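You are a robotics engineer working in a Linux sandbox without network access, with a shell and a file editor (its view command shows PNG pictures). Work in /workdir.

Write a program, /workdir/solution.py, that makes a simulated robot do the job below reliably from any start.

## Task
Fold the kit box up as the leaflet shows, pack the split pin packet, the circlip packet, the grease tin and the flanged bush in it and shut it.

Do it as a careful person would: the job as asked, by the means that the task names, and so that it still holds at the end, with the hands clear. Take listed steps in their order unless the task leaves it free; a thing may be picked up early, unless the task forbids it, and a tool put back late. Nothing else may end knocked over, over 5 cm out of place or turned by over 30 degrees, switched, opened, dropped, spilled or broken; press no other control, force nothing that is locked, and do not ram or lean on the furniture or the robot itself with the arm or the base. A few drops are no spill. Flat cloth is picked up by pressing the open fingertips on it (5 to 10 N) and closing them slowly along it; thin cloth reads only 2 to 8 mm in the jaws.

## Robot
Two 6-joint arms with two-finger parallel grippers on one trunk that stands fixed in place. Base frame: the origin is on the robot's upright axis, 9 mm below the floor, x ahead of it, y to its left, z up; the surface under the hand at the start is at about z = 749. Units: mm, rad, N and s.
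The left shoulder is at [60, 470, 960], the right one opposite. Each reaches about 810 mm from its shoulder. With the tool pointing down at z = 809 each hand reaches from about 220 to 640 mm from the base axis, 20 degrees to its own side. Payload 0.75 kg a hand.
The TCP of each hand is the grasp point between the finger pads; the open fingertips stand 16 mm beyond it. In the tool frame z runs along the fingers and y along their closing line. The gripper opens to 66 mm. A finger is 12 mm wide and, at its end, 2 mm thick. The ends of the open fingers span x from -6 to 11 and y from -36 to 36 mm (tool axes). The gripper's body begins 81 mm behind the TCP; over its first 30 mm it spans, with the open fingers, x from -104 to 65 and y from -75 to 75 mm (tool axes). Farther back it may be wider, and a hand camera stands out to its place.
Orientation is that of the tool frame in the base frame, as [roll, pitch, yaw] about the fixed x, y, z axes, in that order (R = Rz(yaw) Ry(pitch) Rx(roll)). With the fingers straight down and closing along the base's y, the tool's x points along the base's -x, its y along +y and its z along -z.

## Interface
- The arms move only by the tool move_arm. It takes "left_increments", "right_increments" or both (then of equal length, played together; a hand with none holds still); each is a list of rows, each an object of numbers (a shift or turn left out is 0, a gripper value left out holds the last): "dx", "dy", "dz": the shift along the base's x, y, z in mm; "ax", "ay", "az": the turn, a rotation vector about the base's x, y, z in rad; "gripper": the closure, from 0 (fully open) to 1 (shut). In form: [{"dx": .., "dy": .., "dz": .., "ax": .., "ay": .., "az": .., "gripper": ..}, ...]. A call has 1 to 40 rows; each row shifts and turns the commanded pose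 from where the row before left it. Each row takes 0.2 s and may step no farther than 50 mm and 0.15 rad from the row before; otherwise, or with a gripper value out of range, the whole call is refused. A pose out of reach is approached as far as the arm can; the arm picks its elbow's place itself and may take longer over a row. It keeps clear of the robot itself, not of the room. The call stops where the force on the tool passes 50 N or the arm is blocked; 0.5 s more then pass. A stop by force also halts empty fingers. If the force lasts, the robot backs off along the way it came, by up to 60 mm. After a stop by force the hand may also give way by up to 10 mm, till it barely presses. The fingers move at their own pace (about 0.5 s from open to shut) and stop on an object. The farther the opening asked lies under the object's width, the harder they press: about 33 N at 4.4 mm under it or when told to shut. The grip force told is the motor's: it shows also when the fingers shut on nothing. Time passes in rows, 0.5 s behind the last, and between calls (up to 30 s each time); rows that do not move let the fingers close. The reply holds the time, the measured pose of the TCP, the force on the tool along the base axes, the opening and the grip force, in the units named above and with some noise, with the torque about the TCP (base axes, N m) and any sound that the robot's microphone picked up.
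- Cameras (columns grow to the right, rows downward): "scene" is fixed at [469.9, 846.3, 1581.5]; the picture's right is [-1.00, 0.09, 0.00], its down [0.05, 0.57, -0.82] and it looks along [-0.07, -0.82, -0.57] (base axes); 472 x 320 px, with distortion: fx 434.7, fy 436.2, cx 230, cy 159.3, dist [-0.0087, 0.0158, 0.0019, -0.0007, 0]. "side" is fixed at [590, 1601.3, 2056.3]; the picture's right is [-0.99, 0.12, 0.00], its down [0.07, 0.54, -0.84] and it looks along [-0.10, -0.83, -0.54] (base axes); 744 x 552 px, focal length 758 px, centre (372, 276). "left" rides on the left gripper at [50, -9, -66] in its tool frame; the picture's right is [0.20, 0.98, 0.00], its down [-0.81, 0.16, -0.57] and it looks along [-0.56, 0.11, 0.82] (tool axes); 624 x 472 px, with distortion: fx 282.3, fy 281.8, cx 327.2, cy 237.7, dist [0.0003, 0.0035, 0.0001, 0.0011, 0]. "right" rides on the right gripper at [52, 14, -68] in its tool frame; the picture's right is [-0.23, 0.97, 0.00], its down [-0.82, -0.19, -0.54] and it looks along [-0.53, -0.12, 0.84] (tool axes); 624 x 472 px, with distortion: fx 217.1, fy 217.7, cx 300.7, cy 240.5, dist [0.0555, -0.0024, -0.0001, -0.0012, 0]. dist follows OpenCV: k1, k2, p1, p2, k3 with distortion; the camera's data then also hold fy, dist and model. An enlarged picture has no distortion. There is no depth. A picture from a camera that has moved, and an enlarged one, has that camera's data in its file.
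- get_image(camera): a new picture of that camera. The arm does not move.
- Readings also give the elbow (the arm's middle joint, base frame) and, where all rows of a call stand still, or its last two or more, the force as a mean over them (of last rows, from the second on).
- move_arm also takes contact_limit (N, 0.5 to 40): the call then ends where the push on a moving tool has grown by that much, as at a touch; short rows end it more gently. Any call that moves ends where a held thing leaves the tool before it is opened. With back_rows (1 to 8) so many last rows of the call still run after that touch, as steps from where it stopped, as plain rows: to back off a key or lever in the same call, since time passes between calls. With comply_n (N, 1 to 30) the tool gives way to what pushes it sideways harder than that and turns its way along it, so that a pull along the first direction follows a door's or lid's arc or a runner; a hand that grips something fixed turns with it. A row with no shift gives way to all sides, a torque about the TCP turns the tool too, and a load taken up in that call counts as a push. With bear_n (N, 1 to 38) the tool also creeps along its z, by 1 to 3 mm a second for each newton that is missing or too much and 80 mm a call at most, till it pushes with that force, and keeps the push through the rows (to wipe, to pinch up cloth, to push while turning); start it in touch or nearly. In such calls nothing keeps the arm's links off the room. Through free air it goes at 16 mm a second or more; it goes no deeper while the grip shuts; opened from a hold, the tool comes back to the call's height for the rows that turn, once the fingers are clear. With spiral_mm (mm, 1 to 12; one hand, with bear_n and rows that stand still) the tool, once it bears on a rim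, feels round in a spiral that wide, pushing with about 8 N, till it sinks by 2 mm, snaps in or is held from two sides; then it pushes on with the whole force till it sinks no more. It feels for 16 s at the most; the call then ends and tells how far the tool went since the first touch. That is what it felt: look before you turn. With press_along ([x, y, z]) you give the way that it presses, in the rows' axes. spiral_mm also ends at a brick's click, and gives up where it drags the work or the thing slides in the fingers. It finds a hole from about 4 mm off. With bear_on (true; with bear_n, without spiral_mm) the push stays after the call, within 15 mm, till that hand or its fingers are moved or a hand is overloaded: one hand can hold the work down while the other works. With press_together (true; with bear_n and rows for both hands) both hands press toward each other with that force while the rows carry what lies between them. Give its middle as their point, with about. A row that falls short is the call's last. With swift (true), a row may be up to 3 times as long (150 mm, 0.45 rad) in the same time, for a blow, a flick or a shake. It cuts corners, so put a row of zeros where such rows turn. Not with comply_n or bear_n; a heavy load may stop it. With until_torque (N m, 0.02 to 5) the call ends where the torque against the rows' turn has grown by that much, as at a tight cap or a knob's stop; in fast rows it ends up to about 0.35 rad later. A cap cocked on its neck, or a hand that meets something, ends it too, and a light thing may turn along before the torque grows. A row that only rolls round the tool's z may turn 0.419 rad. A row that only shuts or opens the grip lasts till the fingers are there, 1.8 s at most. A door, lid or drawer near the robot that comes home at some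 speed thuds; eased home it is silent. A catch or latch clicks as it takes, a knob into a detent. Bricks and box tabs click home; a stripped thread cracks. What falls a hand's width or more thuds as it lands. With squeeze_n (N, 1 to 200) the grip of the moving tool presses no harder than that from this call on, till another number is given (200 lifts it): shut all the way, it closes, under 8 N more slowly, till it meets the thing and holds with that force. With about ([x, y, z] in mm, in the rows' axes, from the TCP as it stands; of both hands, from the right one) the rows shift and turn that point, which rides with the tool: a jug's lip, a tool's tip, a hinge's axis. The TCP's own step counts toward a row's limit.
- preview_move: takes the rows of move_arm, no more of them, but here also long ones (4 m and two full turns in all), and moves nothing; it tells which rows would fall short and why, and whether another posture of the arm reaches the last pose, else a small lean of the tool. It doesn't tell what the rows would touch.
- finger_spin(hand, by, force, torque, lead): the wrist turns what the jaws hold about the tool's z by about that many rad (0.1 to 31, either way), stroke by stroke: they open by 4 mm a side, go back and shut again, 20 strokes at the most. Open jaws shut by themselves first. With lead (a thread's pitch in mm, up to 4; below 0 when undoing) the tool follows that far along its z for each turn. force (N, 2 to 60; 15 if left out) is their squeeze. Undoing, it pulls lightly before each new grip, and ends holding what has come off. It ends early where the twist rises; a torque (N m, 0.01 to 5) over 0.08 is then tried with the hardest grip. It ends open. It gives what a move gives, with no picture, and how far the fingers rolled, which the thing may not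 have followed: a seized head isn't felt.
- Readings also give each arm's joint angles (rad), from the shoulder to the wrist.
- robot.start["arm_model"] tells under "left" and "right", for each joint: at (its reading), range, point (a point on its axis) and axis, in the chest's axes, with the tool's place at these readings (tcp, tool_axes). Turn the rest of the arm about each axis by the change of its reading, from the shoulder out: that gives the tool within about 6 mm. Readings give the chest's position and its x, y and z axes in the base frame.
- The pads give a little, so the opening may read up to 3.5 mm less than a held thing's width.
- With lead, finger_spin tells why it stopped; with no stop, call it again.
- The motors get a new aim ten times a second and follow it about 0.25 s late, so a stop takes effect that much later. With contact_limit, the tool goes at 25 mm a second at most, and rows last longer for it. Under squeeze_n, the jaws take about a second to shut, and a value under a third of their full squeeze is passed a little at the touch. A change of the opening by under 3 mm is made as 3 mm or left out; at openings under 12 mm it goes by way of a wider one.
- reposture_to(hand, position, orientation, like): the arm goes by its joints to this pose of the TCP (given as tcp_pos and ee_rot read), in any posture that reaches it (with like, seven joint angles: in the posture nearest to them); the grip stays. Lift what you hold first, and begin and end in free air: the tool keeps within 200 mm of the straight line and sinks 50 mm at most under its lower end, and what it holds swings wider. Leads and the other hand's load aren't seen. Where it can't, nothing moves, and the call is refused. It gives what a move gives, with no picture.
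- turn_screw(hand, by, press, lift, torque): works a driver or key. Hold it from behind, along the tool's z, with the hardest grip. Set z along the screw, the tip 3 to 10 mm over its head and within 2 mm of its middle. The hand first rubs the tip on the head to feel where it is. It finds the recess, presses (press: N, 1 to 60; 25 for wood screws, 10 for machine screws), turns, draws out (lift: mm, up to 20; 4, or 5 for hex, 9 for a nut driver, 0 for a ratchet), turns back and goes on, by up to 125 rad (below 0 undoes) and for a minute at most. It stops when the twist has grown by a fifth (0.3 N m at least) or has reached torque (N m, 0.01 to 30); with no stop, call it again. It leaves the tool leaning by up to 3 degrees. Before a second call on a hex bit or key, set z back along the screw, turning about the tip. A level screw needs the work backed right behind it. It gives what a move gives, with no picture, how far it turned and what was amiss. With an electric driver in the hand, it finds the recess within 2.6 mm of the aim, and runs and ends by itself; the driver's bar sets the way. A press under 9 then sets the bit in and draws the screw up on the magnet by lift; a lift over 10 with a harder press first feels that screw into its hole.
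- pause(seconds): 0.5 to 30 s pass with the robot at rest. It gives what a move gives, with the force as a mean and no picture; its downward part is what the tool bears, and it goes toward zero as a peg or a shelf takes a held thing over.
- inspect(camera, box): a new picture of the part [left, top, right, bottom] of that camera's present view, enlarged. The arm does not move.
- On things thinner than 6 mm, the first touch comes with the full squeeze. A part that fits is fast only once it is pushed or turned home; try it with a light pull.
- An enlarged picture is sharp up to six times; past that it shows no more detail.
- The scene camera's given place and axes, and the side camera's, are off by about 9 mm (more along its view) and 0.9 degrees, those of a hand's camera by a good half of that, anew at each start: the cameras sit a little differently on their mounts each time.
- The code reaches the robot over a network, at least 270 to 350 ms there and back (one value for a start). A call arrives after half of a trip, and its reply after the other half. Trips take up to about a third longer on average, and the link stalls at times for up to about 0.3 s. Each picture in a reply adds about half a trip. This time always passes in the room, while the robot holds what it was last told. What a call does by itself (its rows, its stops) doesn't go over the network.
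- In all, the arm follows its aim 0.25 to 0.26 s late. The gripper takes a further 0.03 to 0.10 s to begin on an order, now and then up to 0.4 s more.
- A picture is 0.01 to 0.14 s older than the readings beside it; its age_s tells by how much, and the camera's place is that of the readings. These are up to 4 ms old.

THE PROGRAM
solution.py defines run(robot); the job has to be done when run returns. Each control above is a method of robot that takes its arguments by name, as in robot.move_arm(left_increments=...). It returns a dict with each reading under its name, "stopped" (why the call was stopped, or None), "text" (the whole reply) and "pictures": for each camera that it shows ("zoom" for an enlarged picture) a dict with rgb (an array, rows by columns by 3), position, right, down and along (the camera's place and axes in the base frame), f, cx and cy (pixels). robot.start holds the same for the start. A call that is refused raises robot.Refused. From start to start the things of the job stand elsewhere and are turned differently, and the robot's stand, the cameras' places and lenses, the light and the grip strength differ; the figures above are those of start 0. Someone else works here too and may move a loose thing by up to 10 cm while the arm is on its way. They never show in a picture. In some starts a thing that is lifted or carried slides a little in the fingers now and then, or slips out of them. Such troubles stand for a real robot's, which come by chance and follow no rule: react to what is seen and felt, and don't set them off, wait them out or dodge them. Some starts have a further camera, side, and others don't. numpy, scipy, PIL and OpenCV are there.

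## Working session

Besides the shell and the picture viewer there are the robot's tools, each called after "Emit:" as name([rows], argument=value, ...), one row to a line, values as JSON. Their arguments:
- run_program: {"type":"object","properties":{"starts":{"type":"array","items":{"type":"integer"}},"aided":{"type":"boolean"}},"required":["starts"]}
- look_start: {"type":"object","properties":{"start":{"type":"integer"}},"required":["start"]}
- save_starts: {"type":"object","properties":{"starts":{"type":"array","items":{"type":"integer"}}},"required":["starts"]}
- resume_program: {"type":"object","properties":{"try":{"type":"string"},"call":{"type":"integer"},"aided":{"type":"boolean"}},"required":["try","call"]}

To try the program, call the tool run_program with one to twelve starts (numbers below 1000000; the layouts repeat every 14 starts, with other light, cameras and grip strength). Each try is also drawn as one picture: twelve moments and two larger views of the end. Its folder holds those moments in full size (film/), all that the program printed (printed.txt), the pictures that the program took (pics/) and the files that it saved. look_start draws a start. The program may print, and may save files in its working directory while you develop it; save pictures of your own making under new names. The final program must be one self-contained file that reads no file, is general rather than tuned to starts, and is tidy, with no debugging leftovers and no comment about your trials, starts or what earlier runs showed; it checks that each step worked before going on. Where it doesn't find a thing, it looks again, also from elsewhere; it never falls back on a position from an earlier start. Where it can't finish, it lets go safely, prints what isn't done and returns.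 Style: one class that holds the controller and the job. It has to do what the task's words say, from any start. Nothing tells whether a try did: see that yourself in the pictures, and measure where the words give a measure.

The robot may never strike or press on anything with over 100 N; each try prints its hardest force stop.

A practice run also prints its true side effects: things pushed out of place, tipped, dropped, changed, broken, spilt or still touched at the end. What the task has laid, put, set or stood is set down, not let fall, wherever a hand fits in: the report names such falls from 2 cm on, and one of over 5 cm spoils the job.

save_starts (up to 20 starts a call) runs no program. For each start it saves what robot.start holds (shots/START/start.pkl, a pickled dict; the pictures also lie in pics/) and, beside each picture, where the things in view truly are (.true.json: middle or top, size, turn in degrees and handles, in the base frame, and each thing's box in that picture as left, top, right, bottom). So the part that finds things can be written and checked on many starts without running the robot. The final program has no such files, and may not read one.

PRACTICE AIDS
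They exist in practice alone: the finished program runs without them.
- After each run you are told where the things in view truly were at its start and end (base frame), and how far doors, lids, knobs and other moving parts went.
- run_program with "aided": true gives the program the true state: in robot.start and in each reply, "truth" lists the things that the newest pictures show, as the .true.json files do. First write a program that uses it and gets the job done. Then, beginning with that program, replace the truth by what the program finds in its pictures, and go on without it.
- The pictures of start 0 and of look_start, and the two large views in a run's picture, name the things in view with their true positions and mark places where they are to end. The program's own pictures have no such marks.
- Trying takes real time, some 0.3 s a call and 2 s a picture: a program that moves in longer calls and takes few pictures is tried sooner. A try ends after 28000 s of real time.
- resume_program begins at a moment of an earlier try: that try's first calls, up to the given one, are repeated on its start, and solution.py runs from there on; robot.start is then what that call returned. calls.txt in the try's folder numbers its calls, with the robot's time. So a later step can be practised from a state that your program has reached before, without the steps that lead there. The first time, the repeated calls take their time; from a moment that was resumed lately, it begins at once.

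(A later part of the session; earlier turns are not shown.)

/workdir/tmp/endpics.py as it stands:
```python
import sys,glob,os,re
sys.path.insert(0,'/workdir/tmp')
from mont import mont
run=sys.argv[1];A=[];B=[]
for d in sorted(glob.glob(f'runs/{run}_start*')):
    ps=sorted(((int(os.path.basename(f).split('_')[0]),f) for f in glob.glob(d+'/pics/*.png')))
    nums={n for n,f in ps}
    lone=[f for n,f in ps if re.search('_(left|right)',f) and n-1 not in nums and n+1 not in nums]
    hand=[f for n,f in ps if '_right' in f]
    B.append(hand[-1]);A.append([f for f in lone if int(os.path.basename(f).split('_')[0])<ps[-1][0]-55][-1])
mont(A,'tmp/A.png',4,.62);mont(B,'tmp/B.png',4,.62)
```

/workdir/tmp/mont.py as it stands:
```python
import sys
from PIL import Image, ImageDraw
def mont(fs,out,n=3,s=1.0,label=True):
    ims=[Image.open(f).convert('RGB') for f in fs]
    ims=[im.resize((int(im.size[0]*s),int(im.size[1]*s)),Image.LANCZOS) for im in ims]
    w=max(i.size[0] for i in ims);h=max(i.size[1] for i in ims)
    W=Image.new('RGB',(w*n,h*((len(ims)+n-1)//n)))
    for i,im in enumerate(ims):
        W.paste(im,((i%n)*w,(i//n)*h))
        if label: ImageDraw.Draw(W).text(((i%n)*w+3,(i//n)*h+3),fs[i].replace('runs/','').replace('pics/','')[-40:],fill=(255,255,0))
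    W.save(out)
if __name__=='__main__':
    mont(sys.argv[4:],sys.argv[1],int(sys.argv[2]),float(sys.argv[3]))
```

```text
truly, at the start (base frame, mm): kit box middle [302.0, -199.0, 747.0], turned -142.0 degrees; split pin packet middle [549.0, 12.0, 758.0], turned 42.0 degrees; kit box inside top [303.0, -200.0, 748.0], turned -142.0 degrees; circlip packet middle [476.0, -65.0, 758.0], turned 83.0 degrees; grease tin middle [420.0, 16.0, 758.0], turned 122.0 degrees; flanged bush middle [469.0, 54.0, 758.0], turned 75.0 degrees; kit box back wall middle [361.0, -275.0, 747.0], turned to -0.0 degrees (shut 90.0, open 0.0); kit box left front ear middle [342.0, -44.0, 747.0], turned to -0.0 degrees (shut 90.0, open 0.0); service kit tray middle [469.0, 11.0, 752.0], turned -135.0 degrees; kit box left back ear middle [461.0, -197.0, 747.0], turned to 0.0 degrees (shut 90.0, open 0.0); kit box left side middle [402.0, -121.0, 747.0], turned to 0.0 degrees (shut 90.0, open 0.0); kit box lid middle [417.0, -347.0, 747.0], turned to 0.0 degrees (shut 90.0, open 0.0); kit box right back ear middle [261.0, -351.0, 747.0], turned to 0.0 degrees (shut 90.0, open 0.0); kit box right side middle [203.0, -276.0, 747.0], turned to 0.0 degrees (shut 90.0, open 0.0); kit box front wall middle [243.0, -122.0, 747.0], turned to -0.0 degrees (shut 90.0, open 0.0); kit box left lid wing middle [510.0, -278.0, 747.0], turned to 0.0 degrees (shut 90.0, open 0.0)
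truly, at the end (base frame, mm): kit box middle [328.0, -222.0, 747.0], turned -131.0 degrees; split pin packet middle [296.0, -269.0, 757.0], turned 144.0 degrees; kit box inside top [329.0, -223.0, 748.0], turned -131.0 degrees; circlip packet middle [366.0, -187.0, 757.0], turned -42.0 degrees; grease tin middle [352.0, -245.0, 757.0], turned -25.0 degrees; flanged bush middle [312.0, -210.0, 757.0], turned 168.0 degrees; kit box right back ear middle [331.0, -323.0, 772.0], turned to 89.4 degrees (shut 90.0, open 0.0); kit box right lid wing middle [269.0, -296.0, 777.0], turned to 98.6 degrees (shut 90.0, open 0.0); kit box lid middle [333.0, -227.0, 796.0], turned to 92.9 degrees (shut 90.0, open 0.0); kit box back wall middle [383.0, -270.0, 772.0], turned to 87.5 degrees (shut 90.0, open 0.0); kit box right side middle [261.0, -299.0, 772.0], turned to 89.3 degrees (shut 90.0, open 0.0); kit box left back ear middle [428.0, -211.0, 772.0], turned to 89.4 degrees (shut 90.0, open 0.0); kit box wall top middle [276.0, -177.0, 796.0], turned to 87.7 degrees (shut 90.0, open 0.0); kit box lid flap middle [282.0, -183.0, 775.0], turned to 86.8 degrees (shut 90.0, open 0.0); kit box inner wall middle [279.0, -180.0, 772.0], turned to 91.5 degrees (shut 90.0, open 0.0); kit box front wall middle [274.0, -175.0, 772.0], turned to 89.4 degrees (shut 90.0, open 0.0)
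truly, parts that move: kit box back wall turns from 90 (shut) to 0 (open) degrees: -0 at the start, -0.5 to 90.5 on the way, 87.5 at the end; kit box left front ear turns from 90 (shut) to 0 (open) degrees: -0 at the start, -21.3 to 131.9 on the way, 89.6 at the end; kit box left back ear turns from 90 (shut) to 0 (open) degrees: 0 at the start, -21.6 to 137.6 on the way, 89.4 at the end; kit box left side turns from 90 (shut) to 0 (open) degrees: 0 at the start, 0 to 145.5 on the way, 89.3 at the end; kit box lid turns from 90 (shut) to 0 (open) degrees: 0 at the start, -0.8 to 92.9 on the way, 92.9 at the end; kit box right back ear turns from 90 (shut) to 0 (open) degrees: 0 at the start, -27.7 to 137.3 on the way, 89.4 at the end; kit box right side turns from 90 (shut) to 0 (open) degrees: 0 at the start, 0 to 147.6 on the way, 89.3 at the end; kit box front wall turns from 90 (shut) to 0 (open) degrees: -0 at the start, -1.4 to 91.5 on the way, 89.4 at the end
The box is folded, packed and shut.

start 357: the program ran to its end; ended at 1679 s after 748 calls; force stops 0; side effects: none; picture: runs/133_start357/film.png
truly, at the start (base frame, mm): kit box middle [355.0, -266.0, 735.0], turned -106.0 degrees; split pin packet middle [442.0, 47.0, 747.0], turned -49.0 degrees; kit box inside top [356.0, -266.0, 736.0], turned -106.0 degrees; circlip packet middle [422.0, -54.0, 746.0], turned -52.0 degrees; grease tin middle [349.0, 63.0, 746.0], turned 75.0 degrees; flanged bush middle [318.0, -21.0, 747.0], turned -143.0 degrees; kit box back wall middle [447.0, -292.0, 735.0], turned to -0.0 degrees (shut 90.0, open 0.0); kit box right lid wing middle [506.0, -429.0, 735.0], turned to 0.0 degrees (shut 90.0, open 0.0); kit box lid middle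 [535.0, -317.0, 735.0], turned to 0.0 degrees (shut 90.0, open 0.0); kit box right back ear middle [413.0, -413.0, 735.0], turned to 0.0 degrees (shut 90.0, open 0.0); kit box lid flap middle [618.0, -340.0, 735.0], turned to 0.0 degrees (shut 90.0, open 0.0); kit box right side middle [320.0, -387.0, 735.0], turned to 0.0 degrees (shut 90.0, open 0.0); kit box left lid wing middle [569.0, -206.0, 735.0], turned to 0.0 degrees (shut 90.0, open 0.0); kit box left back ear middle [481.0, -170.0, 735.0], turned to 0.0 degrees (shut 90.0, open 0.0); kit box left side middle [389.0, -144.0, 735.0], turned to 0.0 degrees (shut 90.0, open 0.0); kit box leaflet middle [719.0, -529.0, 866.0], turned -104.0 degrees
truly, at the end (base frame, mm): kit box middle [335.0, -228.0, 735.0], turned -131.0 degrees; split pin packet middle [312.0, -278.0, 746.0], turned 133.0 degrees; kit box inside top [336.0, -229.0, 736.0], turned -131.0 degrees; circlip packet middle [368.0, -192.0, 745.0], turned -34.0 degrees; grease tin middle [317.0, -216.0, 745.0], turned 167.0 degrees; flanged bush middle [355.0, -248.0, 746.0], turned 9.0 degrees; kit box right back ear middle [338.0, -329.0, 760.0], turned to 89.4 degrees (shut 90.0, open 0.0); kit box right lid wing middle [276.0, -302.0, 766.0], turned to 98.4 degrees (shut 90.0, open 0.0); kit box lid middle [340.0, -233.0, 784.0], turned to 92.1 degrees (shut 90.0, open 0.0); kit box back wall middle [390.0, -276.0, 760.0], turned to 87.4 degrees (shut 90.0, open 0.0); kit box right side middle [269.0, -305.0, 760.0], turned to 89.2 degrees (shut 90.0, open 0.0); kit box wall top middle [283.0, -184.0, 784.0], turned to 88.6 degrees (shut 90.0, open 0.0); kit box right front ear middle [236.0, -239.0, 760.0], turned to 89.6 degrees (shut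 90.0, open 0.0); kit box left back ear middle [435.0, -217.0, 760.0], turned to 89.4 degrees (shut 90.0, open 0.0); kit box lid flap middle [289.0, -189.0, 765.0], turned to 87.4 degrees (shut 90.0, open 0.0); kit box inner wall middle [286.0, -186.0, 760.0], turned to 90.5 degrees (shut 90.0, open 0.0)
truly, parts that move: kit box back wall turns from 90 (shut) to 0 (open) degrees: -0 at the start, -0.7 to 90.5 on the way, 87.4 at the end; kit box right lid wing turns from 90 (shut) to 0 (open) degrees: 0 at the start, 0 to 172 on the way, 98.4 at the end; kit box lid turns from 90 (shut) to 0 (open) degrees: 0 at the start, -1 to 92.1 on the way, 92.1 at the end; kit box right back ear turns from 90 (shut) to 0 (open) degrees: 0 at the start, -28.1 to 137.5 on the way, 89.4 at the end; kit box lid flap turns from 90 (shut) to 0 (open) degrees: 0 at the start, 0 to 104.1 on the way, 87.4 at the end; kit box right side turns from 90 (shut) to 0 (open) degrees: 0 at the start, 0 to 148.3 on the way, 89.2 at the end; kit box left lid wing turns from 90 (shut) to 0 (open) degrees: 0 at the start, 0 to 172 on the way, 99.8 at the end; kit box left back ear turns from 90 (shut) to 0 (open) degrees: 0 at the start, -23.5 to 138 on the way, 89.4 at the end
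The box is folded, packed and shut.

start 358: the program ran to its end; ended at 1614 s after 734 calls; force stops 0; side effects: none; picture: runs/133_start358/film.png
truly, at the start (base frame, mm): kit box middle [341.0, -181.0, 751.0], turned -128.0 degrees; split pin packet middle [534.0, 71.0, 762.0], turned -177.0 degrees; kit box inside top [343.0, -182.0, 752.0], turned -128.0 degrees; circlip packet middle [486.0, -7.0, 761.0], turned -80.0 degrees; grease tin middle [404.0, 54.0, 762.0], turned 139.0 degrees; flanged bush middle [476.0, 135.0, 761.0], turned -98.0 degrees; kit box left front ear middle [343.0, -22.0, 751.0], turned to -0.0 degrees (shut 90.0, open 0.0); service kit tray middle [479.0, 78.0, 756.0], turned -125.0 degrees; kit box left side middle [420.0, -82.0, 751.0], turned to 0.0 degrees (shut 90.0, open 0.0); kit box back wall middle [417.0, -241.0, 751.0], turned to -0.0 degrees (shut 90.0, open 0.0); kit box inner wall middle [223.0, -87.0, 751.0], turned to -0.0 degrees (shut 90.0, open 0.0); kit box wall top middle [244.0, -104.0, 751.0], turned to -0.0 degrees (shut 90.0, open 0.0); kit box front wall middle [266.0, -121.0, 751.0], turned to -0.0 degrees (shut 90.0, open 0.0); kit box right side middle [263.0, -280.0, 751.0], turned to 0.0 degrees (shut 90.0, open 0.0); kit box right back ear middle [338.0, -339.0, 751.0], turned to 0.0 degrees (shut 90.0, open 0.0); kit box left back ear middle [495.0, -142.0, 751.0], turned to 0.0 degrees (shut 90.0, open 0.0)
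truly, at the end (base frame, mm): kit box middle [334.0, -119.0, 751.0], turned -146.0 degrees; split pin packet middle [291.0, -151.0, 761.0], turned 124.0 degrees; kit box inside top [335.0, -121.0, 752.0], turned -146.0 degrees; circlip packet middle [385.0, -96.0, 761.0], turned -50.0 degrees; grease tin middle [347.0, -144.0, 761.0], turned 59.0 degrees; flanged bush middle [326.0, -104.0, 760.0], turned -72.0 degrees; kit box right back ear middle [310.0, -218.0, 775.0], turned to 89.4 degrees (shut 90.0, open 0.0); kit box back wall middle [374.0, -180.0, 775.0], turned to 87.6 degrees (shut 90.0, open 0.0); kit box right lid wing middle [259.0, -176.0, 779.0], turned to 99.6 degrees (shut 90.0, open 0.0); kit box right side middle [250.0, -176.0, 775.0], turned to 89.5 degrees (shut 90.0, open 0.0); kit box lid middle [338.0, -125.0, 797.0], turned to 94.3 degrees (shut 90.0, open 0.0); kit box left back ear middle [434.0, -135.0, 775.0], turned to 89.4 degrees (shut 90.0, open 0.0); kit box leaflet middle [617.0, -548.0, 882.0], turned -135.0 degrees; kit box right front ear middle [236.0, -103.0, 775.0], turned to 89.6 degrees (shut 90.0, open 0.0); kit box wall top middle [296.0, -63.0, 800.0], turned to 88.4 degrees (shut 90.0, open 0.0); kit box left lid wing middle [415.0, -71.0, 779.0], turned to 99.8 degrees (shut 90.0, open 0.0)
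truly, parts that move: kit box left front ear turns from 90 (shut) to 0 (open) degrees: -0 at the start, -16.1 to 137.8 on the way, 89.6 at the end; kit box left side turns from 90 (shut) to 0 (open) degrees: 0 at the start, 0 to 143.5 on the way, 89.5 at the end; kit box back wall turns from 90 (shut) to 0 (open) degrees: -0 at the start, -0.4 to 90.5 on the way, 87.6 at the end; kit box inner wall turns from 90 (shut) to 0 (open) degrees: -0 at the start, -0.3 to 110.3 on the way, 90.8 at the end; kit box wall top turns from 90 (shut) to 0 (open) degrees: -0 at the start, -0.2 to 98.3 on the way, 88.4 at the end; kit box front wall turns from 90 (shut) to 0 (open) degrees: -0 at the start, -0.4 to 91.8 on the way, 89.4 at the end; kit box right side turns from 90 (shut) to 0 (open) degrees: 0 at the start, 0 to 147.1 on the way, 89.5 at the end; kit box right back ear turns from 90 (shut) to 0 (open) degrees: 0 at the start, -25.2 to 137.3 on the way, 89.4 at the end
The box is folded, packed and shut.

start 359: the program ran to its end; ended at 1673 s after 744 calls; force stops 0; side effects: none; picture: runs/133_start359/film.png
truly, at the start (base frame, mm): kit box middle [357.0, -153.0, 744.0], turned -129.0 degrees; split pin packet middle [605.0, 50.0, 756.0], turned 35.0 degrees; kit box inside top [358.0, -154.0, 746.0], turned -129.0 degrees; circlip packet middle [527.0, -5.0, 756.0], turned -157.0 degrees; grease tin middle [524.0, 129.0, 755.0], turned -94.0 degrees; flanged bush middle [470.0, 72.0, 756.0], turned -56.0 degrees; kit box left front ear middle [360.0, 7.0, 744.0], turned to -0.0 degrees (shut 90.0, open 0.0); kit box left side middle [436.0, -55.0, 744.0], turned to 0.0 degrees (shut 90.0, open 0.0); kit box inner wall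 middle [239.0, -57.0, 744.0], turned to -0.0 degrees (shut 90.0, open 0.0); kit box right side middle [277.0, -251.0, 744.0], turned to 0.0 degrees (shut 90.0, open 0.0); kit box front wall middle [282.0, -92.0, 744.0], turned to -0.0 degrees (shut 90.0, open 0.0); kit box wall top middle [260.0, -74.0, 744.0], turned to -0.0 degrees (shut 90.0, open 0.0); kit box right front ear middle [202.0, -189.0, 744.0], turned to -0.0 degrees (shut 90.0, open 0.0); service kit tray middle [531.0, 73.0, 749.0], turned -140.0 degrees; kit box back wall middle [432.0, -213.0, 744.0], turned to -0.0 degrees (shut 90.0, open 0.0); kit box right back ear middle [352.0, -311.0, 744.0], turned to 0.0 degrees (shut 90.0, open 0.0)
truly, at the end (base frame, mm): kit box middle [351.0, -104.0, 744.0], turned -150.0 degrees; split pin packet middle [301.0, -133.0, 755.0], turned -66.0 degrees; kit box inside top [352.0, -106.0, 746.0], turned -150.0 degrees; circlip packet middle [397.0, -79.0, 755.0], turned 126.0 degrees; grease tin middle [366.0, -132.0, 755.0], turned -105.0 degrees; flanged bush middle [339.0, -88.0, 755.0], turned -84.0 degrees; kit box right back ear middle [321.0, -201.0, 769.0], turned to 89.4 degrees (shut 90.0, open 0.0); kit box leaflet middle [511.0, -610.0, 875.0], turned -144.0 degrees; kit box back wall middle [387.0, -167.0, 769.0], turned to 87.5 degrees (shut 90.0, open 0.0); kit box right lid wing middle [272.0, -155.0, 774.0], turned to 99.0 degrees (shut 90.0, open 0.0); kit box right side middle [263.0, -155.0, 769.0], turned to 89.4 degrees (shut 90.0, open 0.0); kit box lid middle [354.0, -110.0, 792.0], turned to 93.6 degrees (shut 90.0, open 0.0); kit box left back ear middle [449.0, -126.0, 769.0], turned to 89.4 degrees (shut 90.0, open 0.0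); kit box right front ear middle [254.0, -82.0, 769.0], turned to 89.6 degrees (shut 90.0, open 0.0); kit box wall top middle [316.0, -45.0, 793.0], turned to 88.3 degrees (shut 90.0, open 0.0); kit box left lid wing middle [434.0, -60.0, 774.0], turned to 99.7 degrees (shut 90.0, open 0.0)
truly, parts that move: kit box left front ear turns from 90 (shut) to 0 (open) degrees: -0 at the start, -16.9 to 135.8 on the way, 89.6 at the end; kit box left side turns from 90 (shut) to 0 (open) degrees: 0 at the start, 0 to 143.7 on the way, 89.4 at the end; kit box inner wall turns from 90 (shut) to 0 (open) degrees: -0 at the start, -0 to 109.3 on the way, 90.9 at the end; kit box right side turns from 90 (shut) to 0 (open) degrees: 0 at the start, 0 to 145.3 on the way, 89.4 at the end; kit box front wall turns from 90 (shut) to 0 (open) degrees: -0 at the start, -0.1 to 92.1 on the way, 89.4 at the end; kit box wall top turns from 90 (shut) to 0 (open) degrees: -0 at the start, -0.1 to 97 on the way, 88.3 at the end; kit box right front ear turns from 90 (shut) to 0 (open) degrees: -0 at the start, -20.8 to 137.6 on the way, 89.6 at the end; kit box back wall turns from 90 (shut) to 0 (open) degrees: -0 at the start, -0.8 to 90.5 on the way, 87.5 at the end
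The box is folded, packed and shut.

start 360: the program ran to its end; ended at 1569 s after 724 calls; force stops 0; side effects: none; picture: runs/133_start360/film.png
truly, at the start (base frame, mm): kit box middle [372.0, -288.0, 734.0], turned -97.0 degrees; split pin packet middle [459.0, 75.0, 745.0], turned -105.0 degrees; kit box inside top [374.0, -288.0, 735.0], turned -97.0 degrees; circlip packet middle [419.0, -6.0, 746.0], turned 93.0 degrees; grease tin middle [335.0, 110.0, 745.0], turned 121.0 degrees; flanged bush middle [297.0, 26.0, 746.0], turned 98.0 degrees; kit box left side middle [388.0, -163.0, 734.0], turned to 0.0 degrees (shut 90.0, open 0.0); kit box left front ear middle [291.0, -151.0, 734.0], turned to -0.0 degrees (shut 90.0, open 0.0); kit box front wall middle [277.0, -276.0, 734.0], turned to -0.0 degrees (shut 90.0, open 0.0); kit box wall top middle [249.0, -273.0, 734.0], turned to -0.0 degrees (shut 90.0, open 0.0); kit box left back ear middle [483.0, -174.0, 734.0], turned to 0.0 degrees (shut 90.0, open 0.0); kit box back wall middle [468.0, -299.0, 734.0], turned to -0.0 degrees (shut 90.0, open 0.0); kit box inner wall middle [222.0, -270.0, 734.0], turned to -0.0 degrees (shut 90.0, open 0.0); service kit tray middle [373.0, 54.0, 739.0], turned -100.0 degrees; kit box right side middle [357.0, -413.0, 734.0], turned to 0.0 degrees (shut 90.0, open 0.0); kit box right front ear middle [261.0, -401.0, 734.0], turned to -0.0 degrees (shut 90.0, open 0.0)
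truly, at the end (base frame, mm): kit box middle [348.0, -183.0, 734.0], turned -139.0 degrees; kit box inside top [349.0, -184.0, 735.0], turned -139.0 degrees; circlip packet middle [310.0, -221.0, 745.0], turned 137.0 degrees; flanged bush middle [366.0, -210.0, 745.0], turned -65.0 degrees; kit box right back ear middle [337.0, -283.0, 759.0], turned to 89.4 degrees (shut 90.0, open 0.0); kit box right lid wing middle [279.0, -247.0, 766.0], turned to 98.4 degrees (shut 90.0, open 0.0); kit box back wall middle [396.0, -238.0, 759.0], turned to 87.4 degrees (shut 90.0, open 0.0); kit box lid middle [353.0, -188.0, 784.0], turned to 91.8 degrees (shut 90.0, open 0.0); kit box right side middle [271.0, -249.0, 759.0], turned to 89.2 degrees (shut 90.0, open 0.0); kit box left back ear middle [449.0, -186.0, 759.0], turned to 89.4 degrees (shut 90.0, open 0.0); kit box wall top middle [304.0, -131.0, 783.0], turned to 88.8 degrees (shut 90.0, open 0.0); kit box right front ear middle [249.0, -178.0, 759.0], turned to 89.6 degrees (shut 90.0, open 0.0); kit box lid flap middle [309.0, -137.0, 765.0], turned to 87.7 degrees (shut 90.0, open 0.0); kit box inner wall middle [306.0, -134.0, 759.0], turned to 90.3 degrees (shut 90.0, open 0.0); kit box front wall middle [302.0, -128.0, 759.0], turned to 89.4 degrees (shut 90.0, open 0.0); kit box left lid wing middle [422.0, -124.0, 766.0], turned to 98.3 degrees (shut 90.0, open 0.0)
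truly, parts that move: kit box left side turns from 90 (shut) to 0 (open) degrees: 0 at the start, 0 to 143.5 on the way, 89.2 at the end; kit box left front ear turns from 90 (shut) to 0 (open) degrees: -0 at the start, -16.2 to 137.8 on the way, 89.6 at the end; kit box front wall turns from 90 (shut) to 0 (open) degrees: -0 at the start, -0.7 to 90.8 on the way, 89.4 at the end; kit box wall top turns from 90 (shut) to 0 (open) degrees: -0 at the start, -0.1 to 98 on the way, 88.8 at the end; kit box left back ear turns from 90 (shut) to 0 (open) degrees: 0 at the start, -16.6 to 138 on the way, 89.4 at the end; kit box back wall turns from 90 (shut) to 0 (open) degrees: -0 at the start, -0.6 to 90.3 on the way, 87.4 at the end; kit box inner wall turns from 90 (shut) to 0 (open) degrees: -0 at the start, -0.1 to 110.5 on the way, 90.3 at the end; kit box right side turns from 90 (shut) to 0 (open) degrees: 0 at the start, 0 to 148.6 on the way, 89.2 at the end
The box is folded, packed and shut.

start 361: the program ran to its end; ended at 1713 s after 746 calls; force stops 0; side effects: none; picture: runs/133_start361/film.png
truly, at the start (base frame, mm): kit box middle [343.0, -208.0, 732.0], turned -101.0 degrees; split pin packet middle [404.0, 72.0, 742.0], turned 59.0 degrees; kit box inside top [345.0, -208.0, 733.0], turned -101.0 degrees; circlip packet middle [377.0, -19.0, 744.0], turned -24.0 degrees; grease tin middle [310.0, 97.0, 743.0], turned 131.0 degrees; flanged bush middle [276.0, 2.0, 743.0], turned 149.0 degrees; service kit tray middle [333.0, 55.0, 737.0], turned -103.0 degrees; kit box back wall middle [438.0, -226.0, 732.0], turned to -0.0 degrees (shut 90.0, open 0.0); kit box left side middle [366.0, -84.0, 732.0], turned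 to 0.0 degrees (shut 90.0, open 0.0); kit box left front ear middle [271.0, -66.0, 732.0], turned to -0.0 degrees (shut 90.0, open 0.0); kit box front wall middle [248.0, -190.0, 732.0], turned to -0.0 degrees (shut 90.0, open 0.0); kit box right side middle [320.0, -332.0, 732.0], turned to 0.0 degrees (shut 90.0, open 0.0); kit box wall top middle [221.0, -185.0, 732.0], turned to -0.0 degrees (shut 90.0, open 0.0); kit box left back ear middle [460.0, -102.0, 732.0], turned to 0.0 degrees (shut 90.0, open 0.0); kit box right back ear middle [414.0, -350.0, 732.0], turned to 0.0 degrees (shut 90.0, open 0.0); kit box inner wall middle [194.0, -180.0, 732.0], turned to -0.0 degrees (shut 90.0, open 0.0)
truly, at the end (base frame, mm): kit box middle [331.0, -188.0, 732.0], turned -150.0 degrees; split pin packet middle [291.0, -226.0, 741.0], turned 126.0 degrees; kit box inside top [332.0, -189.0, 733.0], turned -150.0 degrees; circlip packet middle [384.0, -177.0, 743.0], turned 120.0 degrees; grease tin middle [325.0, -178.0, 743.0], turned -171.0 degrees; flanged bush middle [345.0, -218.0, 743.0], turned -64.0 degrees; kit box right back ear middle [301.0, -284.0, 756.0], turned to 89.4 degrees (shut 90.0, open 0.0); kit box back wall middle [367.0, -251.0, 756.0], turned to 87.5 degrees (shut 90.0, open 0.0); kit box lid middle [334.0, -194.0, 779.0], turned to 93.5 degrees (shut 90.0, open 0.0); kit box right lid wing middle [251.0, -238.0, 761.0], turned to 99.0 degrees (shut 90.0, open 0.0); kit box right side middle [243.0, -238.0, 756.0], turned to 89.7 degrees (shut 90.0, open 0.0); kit box left back ear middle [429.0, -210.0, 756.0], turned to 89.4 degrees (shut 90.0, open 0.0); kit box wall top middle [297.0, -128.0, 780.0], turned to 93.3 degrees (shut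 90.0, open 0.0); kit box left lid wing middle [414.0, -145.0, 761.0], turned to 100.3 degrees (shut 90.0, open 0.0); kit box right front ear middle [234.0, -164.0, 756.0], turned to 89.6 degrees (shut 90.0, open 0.0); kit box lid flap middle [301.0, -135.0, 758.0], turned to 86.1 degrees (shut 90.0, open 0.0)
truly, parts that move: kit box back wall turns from 90 (shut) to 0 (open) degrees: -0 at the start, -0.7 to 90.5 on the way, 87.5 at the end; kit box left side turns from 90 (shut) to 0 (open) degrees: 0 at the start, 0 to 143.8 on the way, 89.7 at the end; kit box left front ear turns from 90 (shut) to 0 (open) degrees: -0 at the start, -16.9 to 135.1 on the way, 89.6 at the end; kit box front wall turns from 90 (shut) to 0 (open) degrees: -0 at the start, -0.3 to 91.6 on the way, 89.4 at the end; kit box right side turns from 90 (shut) to 0 (open) degrees: 0 at the start, 0 to 141.1 on the way, 89.7 at the end; kit box wall top turns from 90 (shut) to 0 (open) degrees: -0 at the start, -0.2 to 97.5 on the way, 93.3 at the end; kit box left back ear turns from 90 (shut) to 0 (open) degrees: 0 at the start, -17.1 to 137.9 on the way, 89.4 at the end; kit box right back ear turns from 90 (shut) to 0 (open) degrees: 0 at the start, -13.7 to 138.1 on the way, 89.4 at the end
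The box is folded, packed and shut.
```

```bash
cd /workdir; python tmp/endpics.py 133; grep -n "def grasp" -A52 solution.py | cut -c1-130; head -3 runs/133_start351/calls.txt | cut -c1-300; for r in 133_start351 132_start338; do ls runs/$r/pics | grep png | sort -n | tail -62 | grep -v zoom | tr '\n' ' '; echo; done
```

```text
2149:    def grasp(self, hand, part, take, width, skew):
2150-        """Shuts the fingers on a part; one that is caught by its flange or askew is taken anew."""
2151-        self.squeeze, self.taken = 12 if part['round'] else 10, part
2152-        self.reach(hand, raised(take, 25), width, 0)
2153-        self.move(hand, take, speed=30, free=False)
2154-        self.move(hand, width=0, free=False)
2155-        self.wait(1)
2156-        caught = self.now[hand + '_gripper_width']
2157-        for rise in (3, 6):
2158-            if self.flanged(part) and self.now[hand + '_gripper_width'] > 35.5:
2159-                self.move(hand, width=width, free=False)
2160-                self.move(hand, raised(take, rise), speed=10, free=False)
2161-                self.move(hand, width=0, free=False)
2162-                self.wait(1)
2163-        if skew and caught > part['sides'][0] + 3.5:
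2164-            angle = np.sign(skew) * min(2.6 * (caught + 2 - part['sides'][0]), 28)
2165-            self.move(hand, pose(rz(rad(angle)) @ take[:3, :3], take[:3, 3]), speed=20, free=False)
2166-            if self.now[hand + '_gripper_width'] > caught - 4:
2167-                self.move(hand, width=width, free=False)
2168-            self.move(hand, take, speed=20, free=False)
2169-            self.move(hand, width=0, free=False)
2170-            self.wait(1)
2171-
2172-    def bring(self, hand, tip):
2173-        self.check_grip(hand, 10, OPEN)
2174-        self.move(hand, raised(self.wanted(hand), 30), speed=50, push=(0, 0, 0), free=False)
2175-        self.check_grip(hand, 10, OPEN)
2176-        self.reach(hand, raised(tip, 55), 0, 15)
2177-
2178-    def set_down(self, hand, tip):
2179-        self.move(hand, raised(tip, 50))
2180-        self.check_grip(hand, 10, OPEN)
2181-        self.move(hand, tip, speed=25, push=-2 * EZ)
2182-
2183-    def transfer(self, hand, take, leave):
2184-        """Lays a part down at a pose given in the box; if the hand does not get down there, it brings the part back."""
2185-        try:
2186-            self.bring(hand, self.box @ leave)
2187-            with contextlib.suppress(RuntimeError):
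2188-                self.look()
2189-            target = self.box @ leave
2190-            self.set_down(hand, target)
2191-            if (self.tip(hand) - target)[2, 3] > 12:
2192-                raise RuntimeError('something is in the way')
2193-        except RuntimeError:
2194-            target = take
2195-            self.bring(hand, take)
2196-            self.set_down(hand, take)
2197-        self.move(hand, width=self.now[hand + '_gripper_width'] + 8, push=(0, 0, 0), free=False)
2198-        self.move(hand, raised(target, 75), speed=60)
2199-        if target is take:
2200-            raise RuntimeError('the part did not go into the box')
2201-
1 0.2 s get_image
2 0.7 s get_image
3 3.8 s move_arm
536_right.png 546_right.png 576_left.png 577_right.png 602_left.png 603_right.png 612_left.png 618_left.png 626_right.png 639_right.png 645_right.png 651_right.png 664_right.png 671_right.png 674_right.png 690_right.png 700_right.png 712_right.png 716_right.png 725_left.png 735_right.png 752_right.png 758_right.png 762_right.png 773_right.png 779_right.png 791_right.png 804_left.png 805_right.png 845_left.png 846_right.png 859_right.png 862_right.png 
507_right.png 516_right.png 544_left.png 566_left.png 567_right.png 576_left.png 582_left.png 597_left.png 598_right.png 604_left.png 619_right.png 631_left.png 645_left.png 646_right.png 652_left.png 658_left.png 676_left.png 677_right.png 683_left.png 687_left.png 702_right.png 711_right.png 715_right.png 721_left.png 727_left.png 744_left.png 745_right.png 752_left.png 770_left.png 771_right.png 807_left.png 808_right.png 816_right.png 819_right.png 
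```

View /workdir/tmp/A.png

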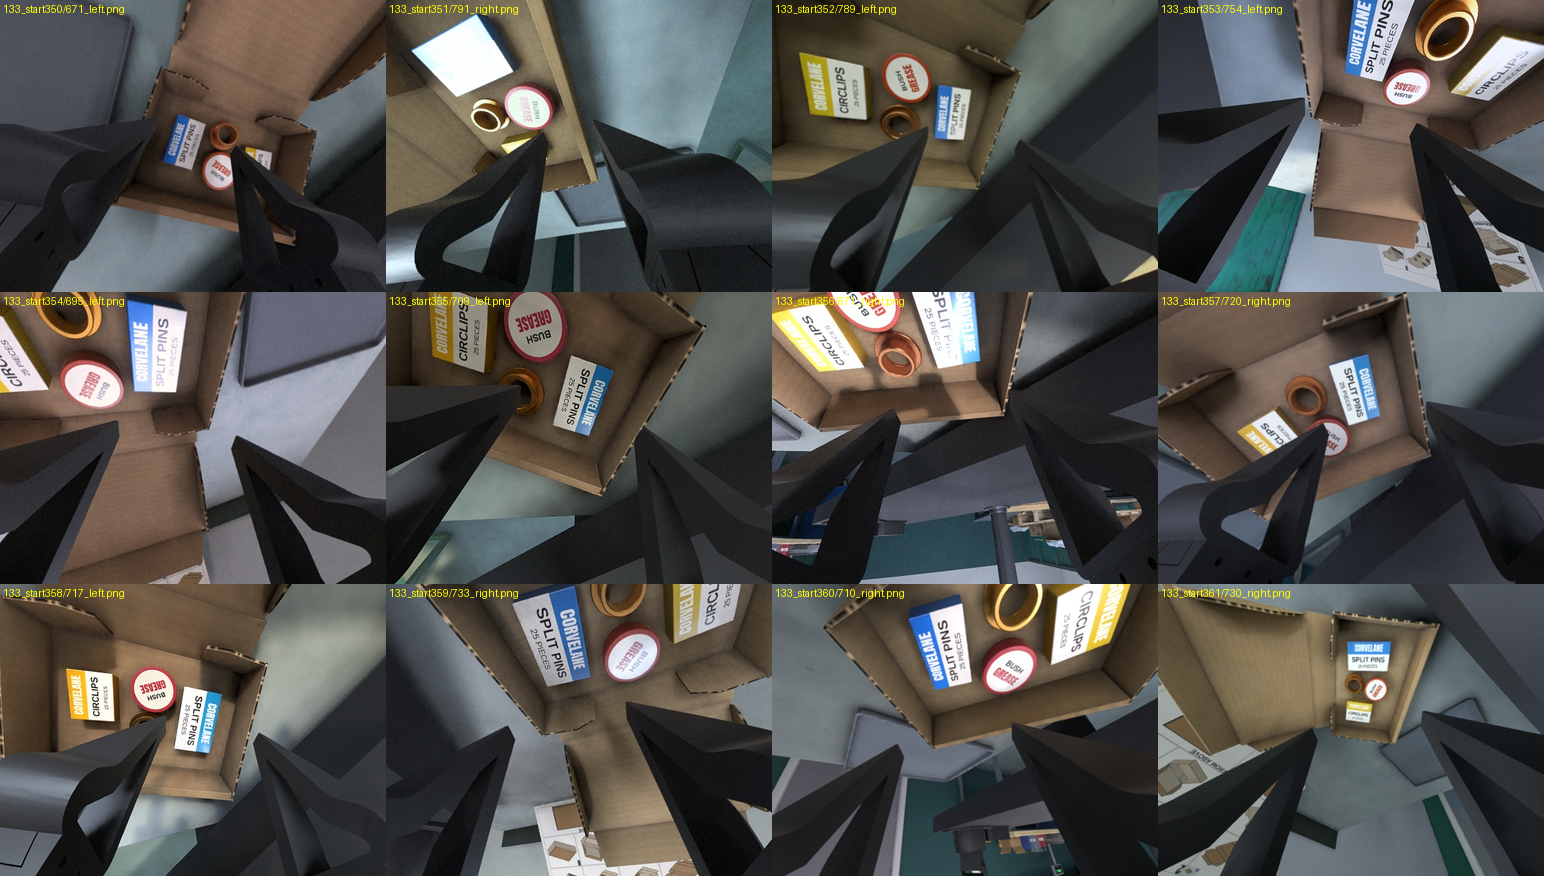

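View /workdir/tmp/B.png

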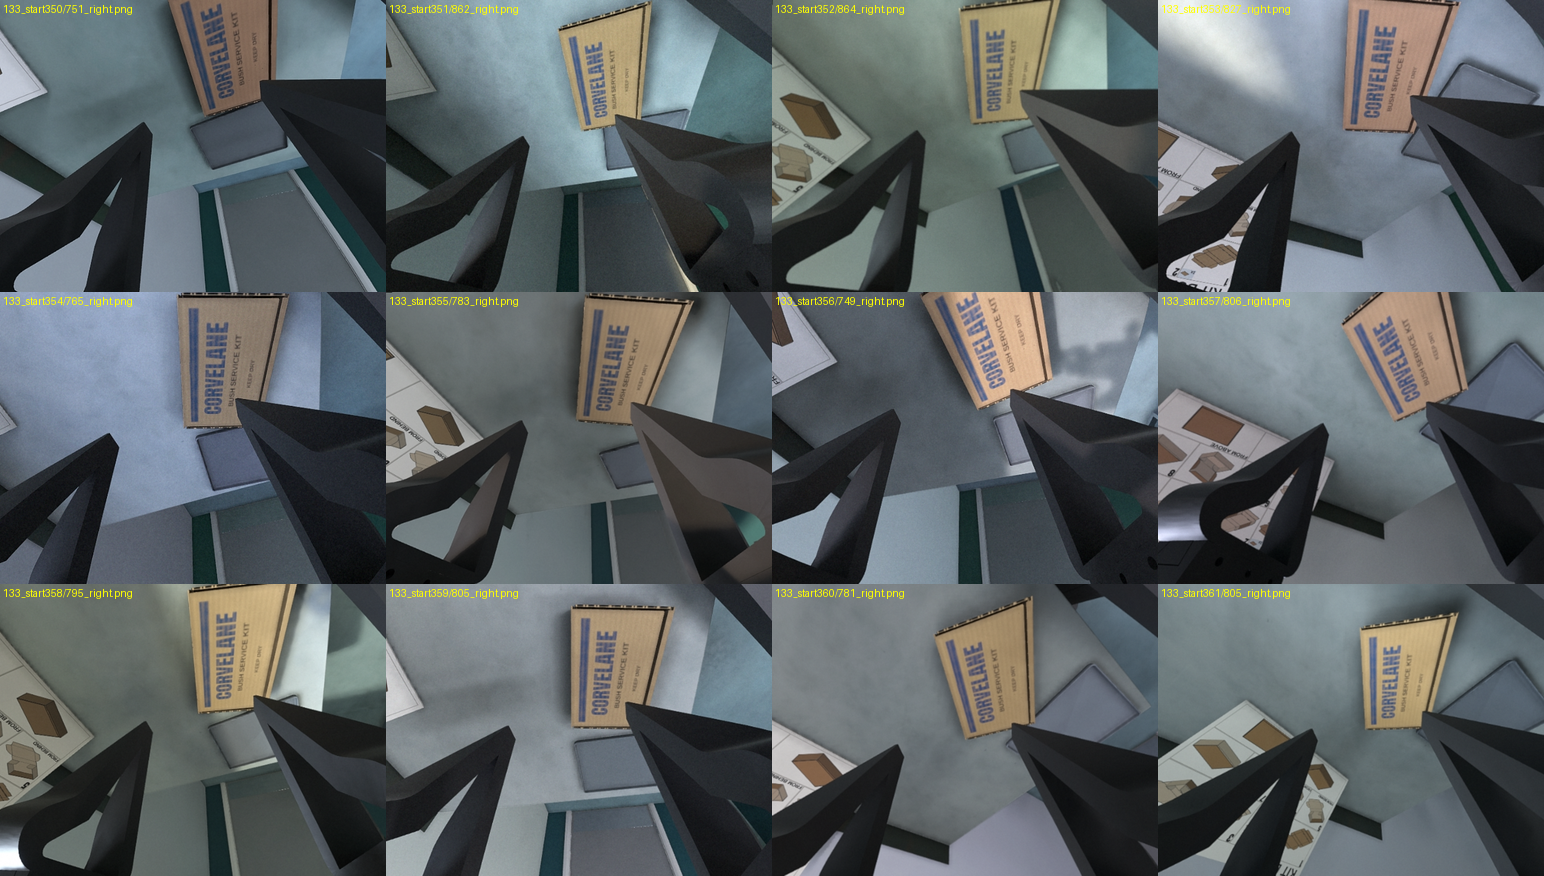

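```bash
cd /workdir; a=runs/133_start351/pics; b=runs/132_start338/pics; python tmp/mont.py tmp/A.png 4 .62 $a/712_right.png $a/716_right.png $a/735_right.png $a/758_right.png $b/683_left.png $b/687_left.png $b/721_left.png $b/727_left.png; cmp solution.py runs/133_start361/solution.py && cmp solution.py runs/132_start338/solution.py && echo "final file = tested file"
```

```text
final file = tested file
```

View /workdir/tmp/A.png

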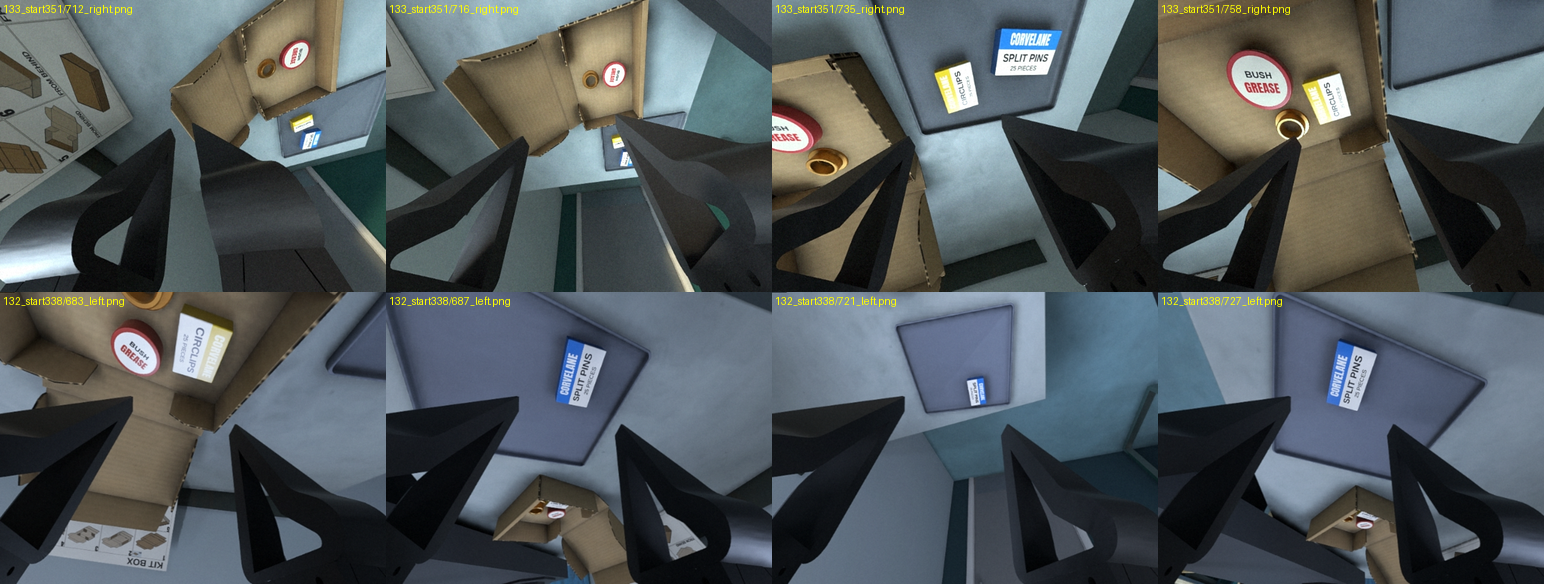

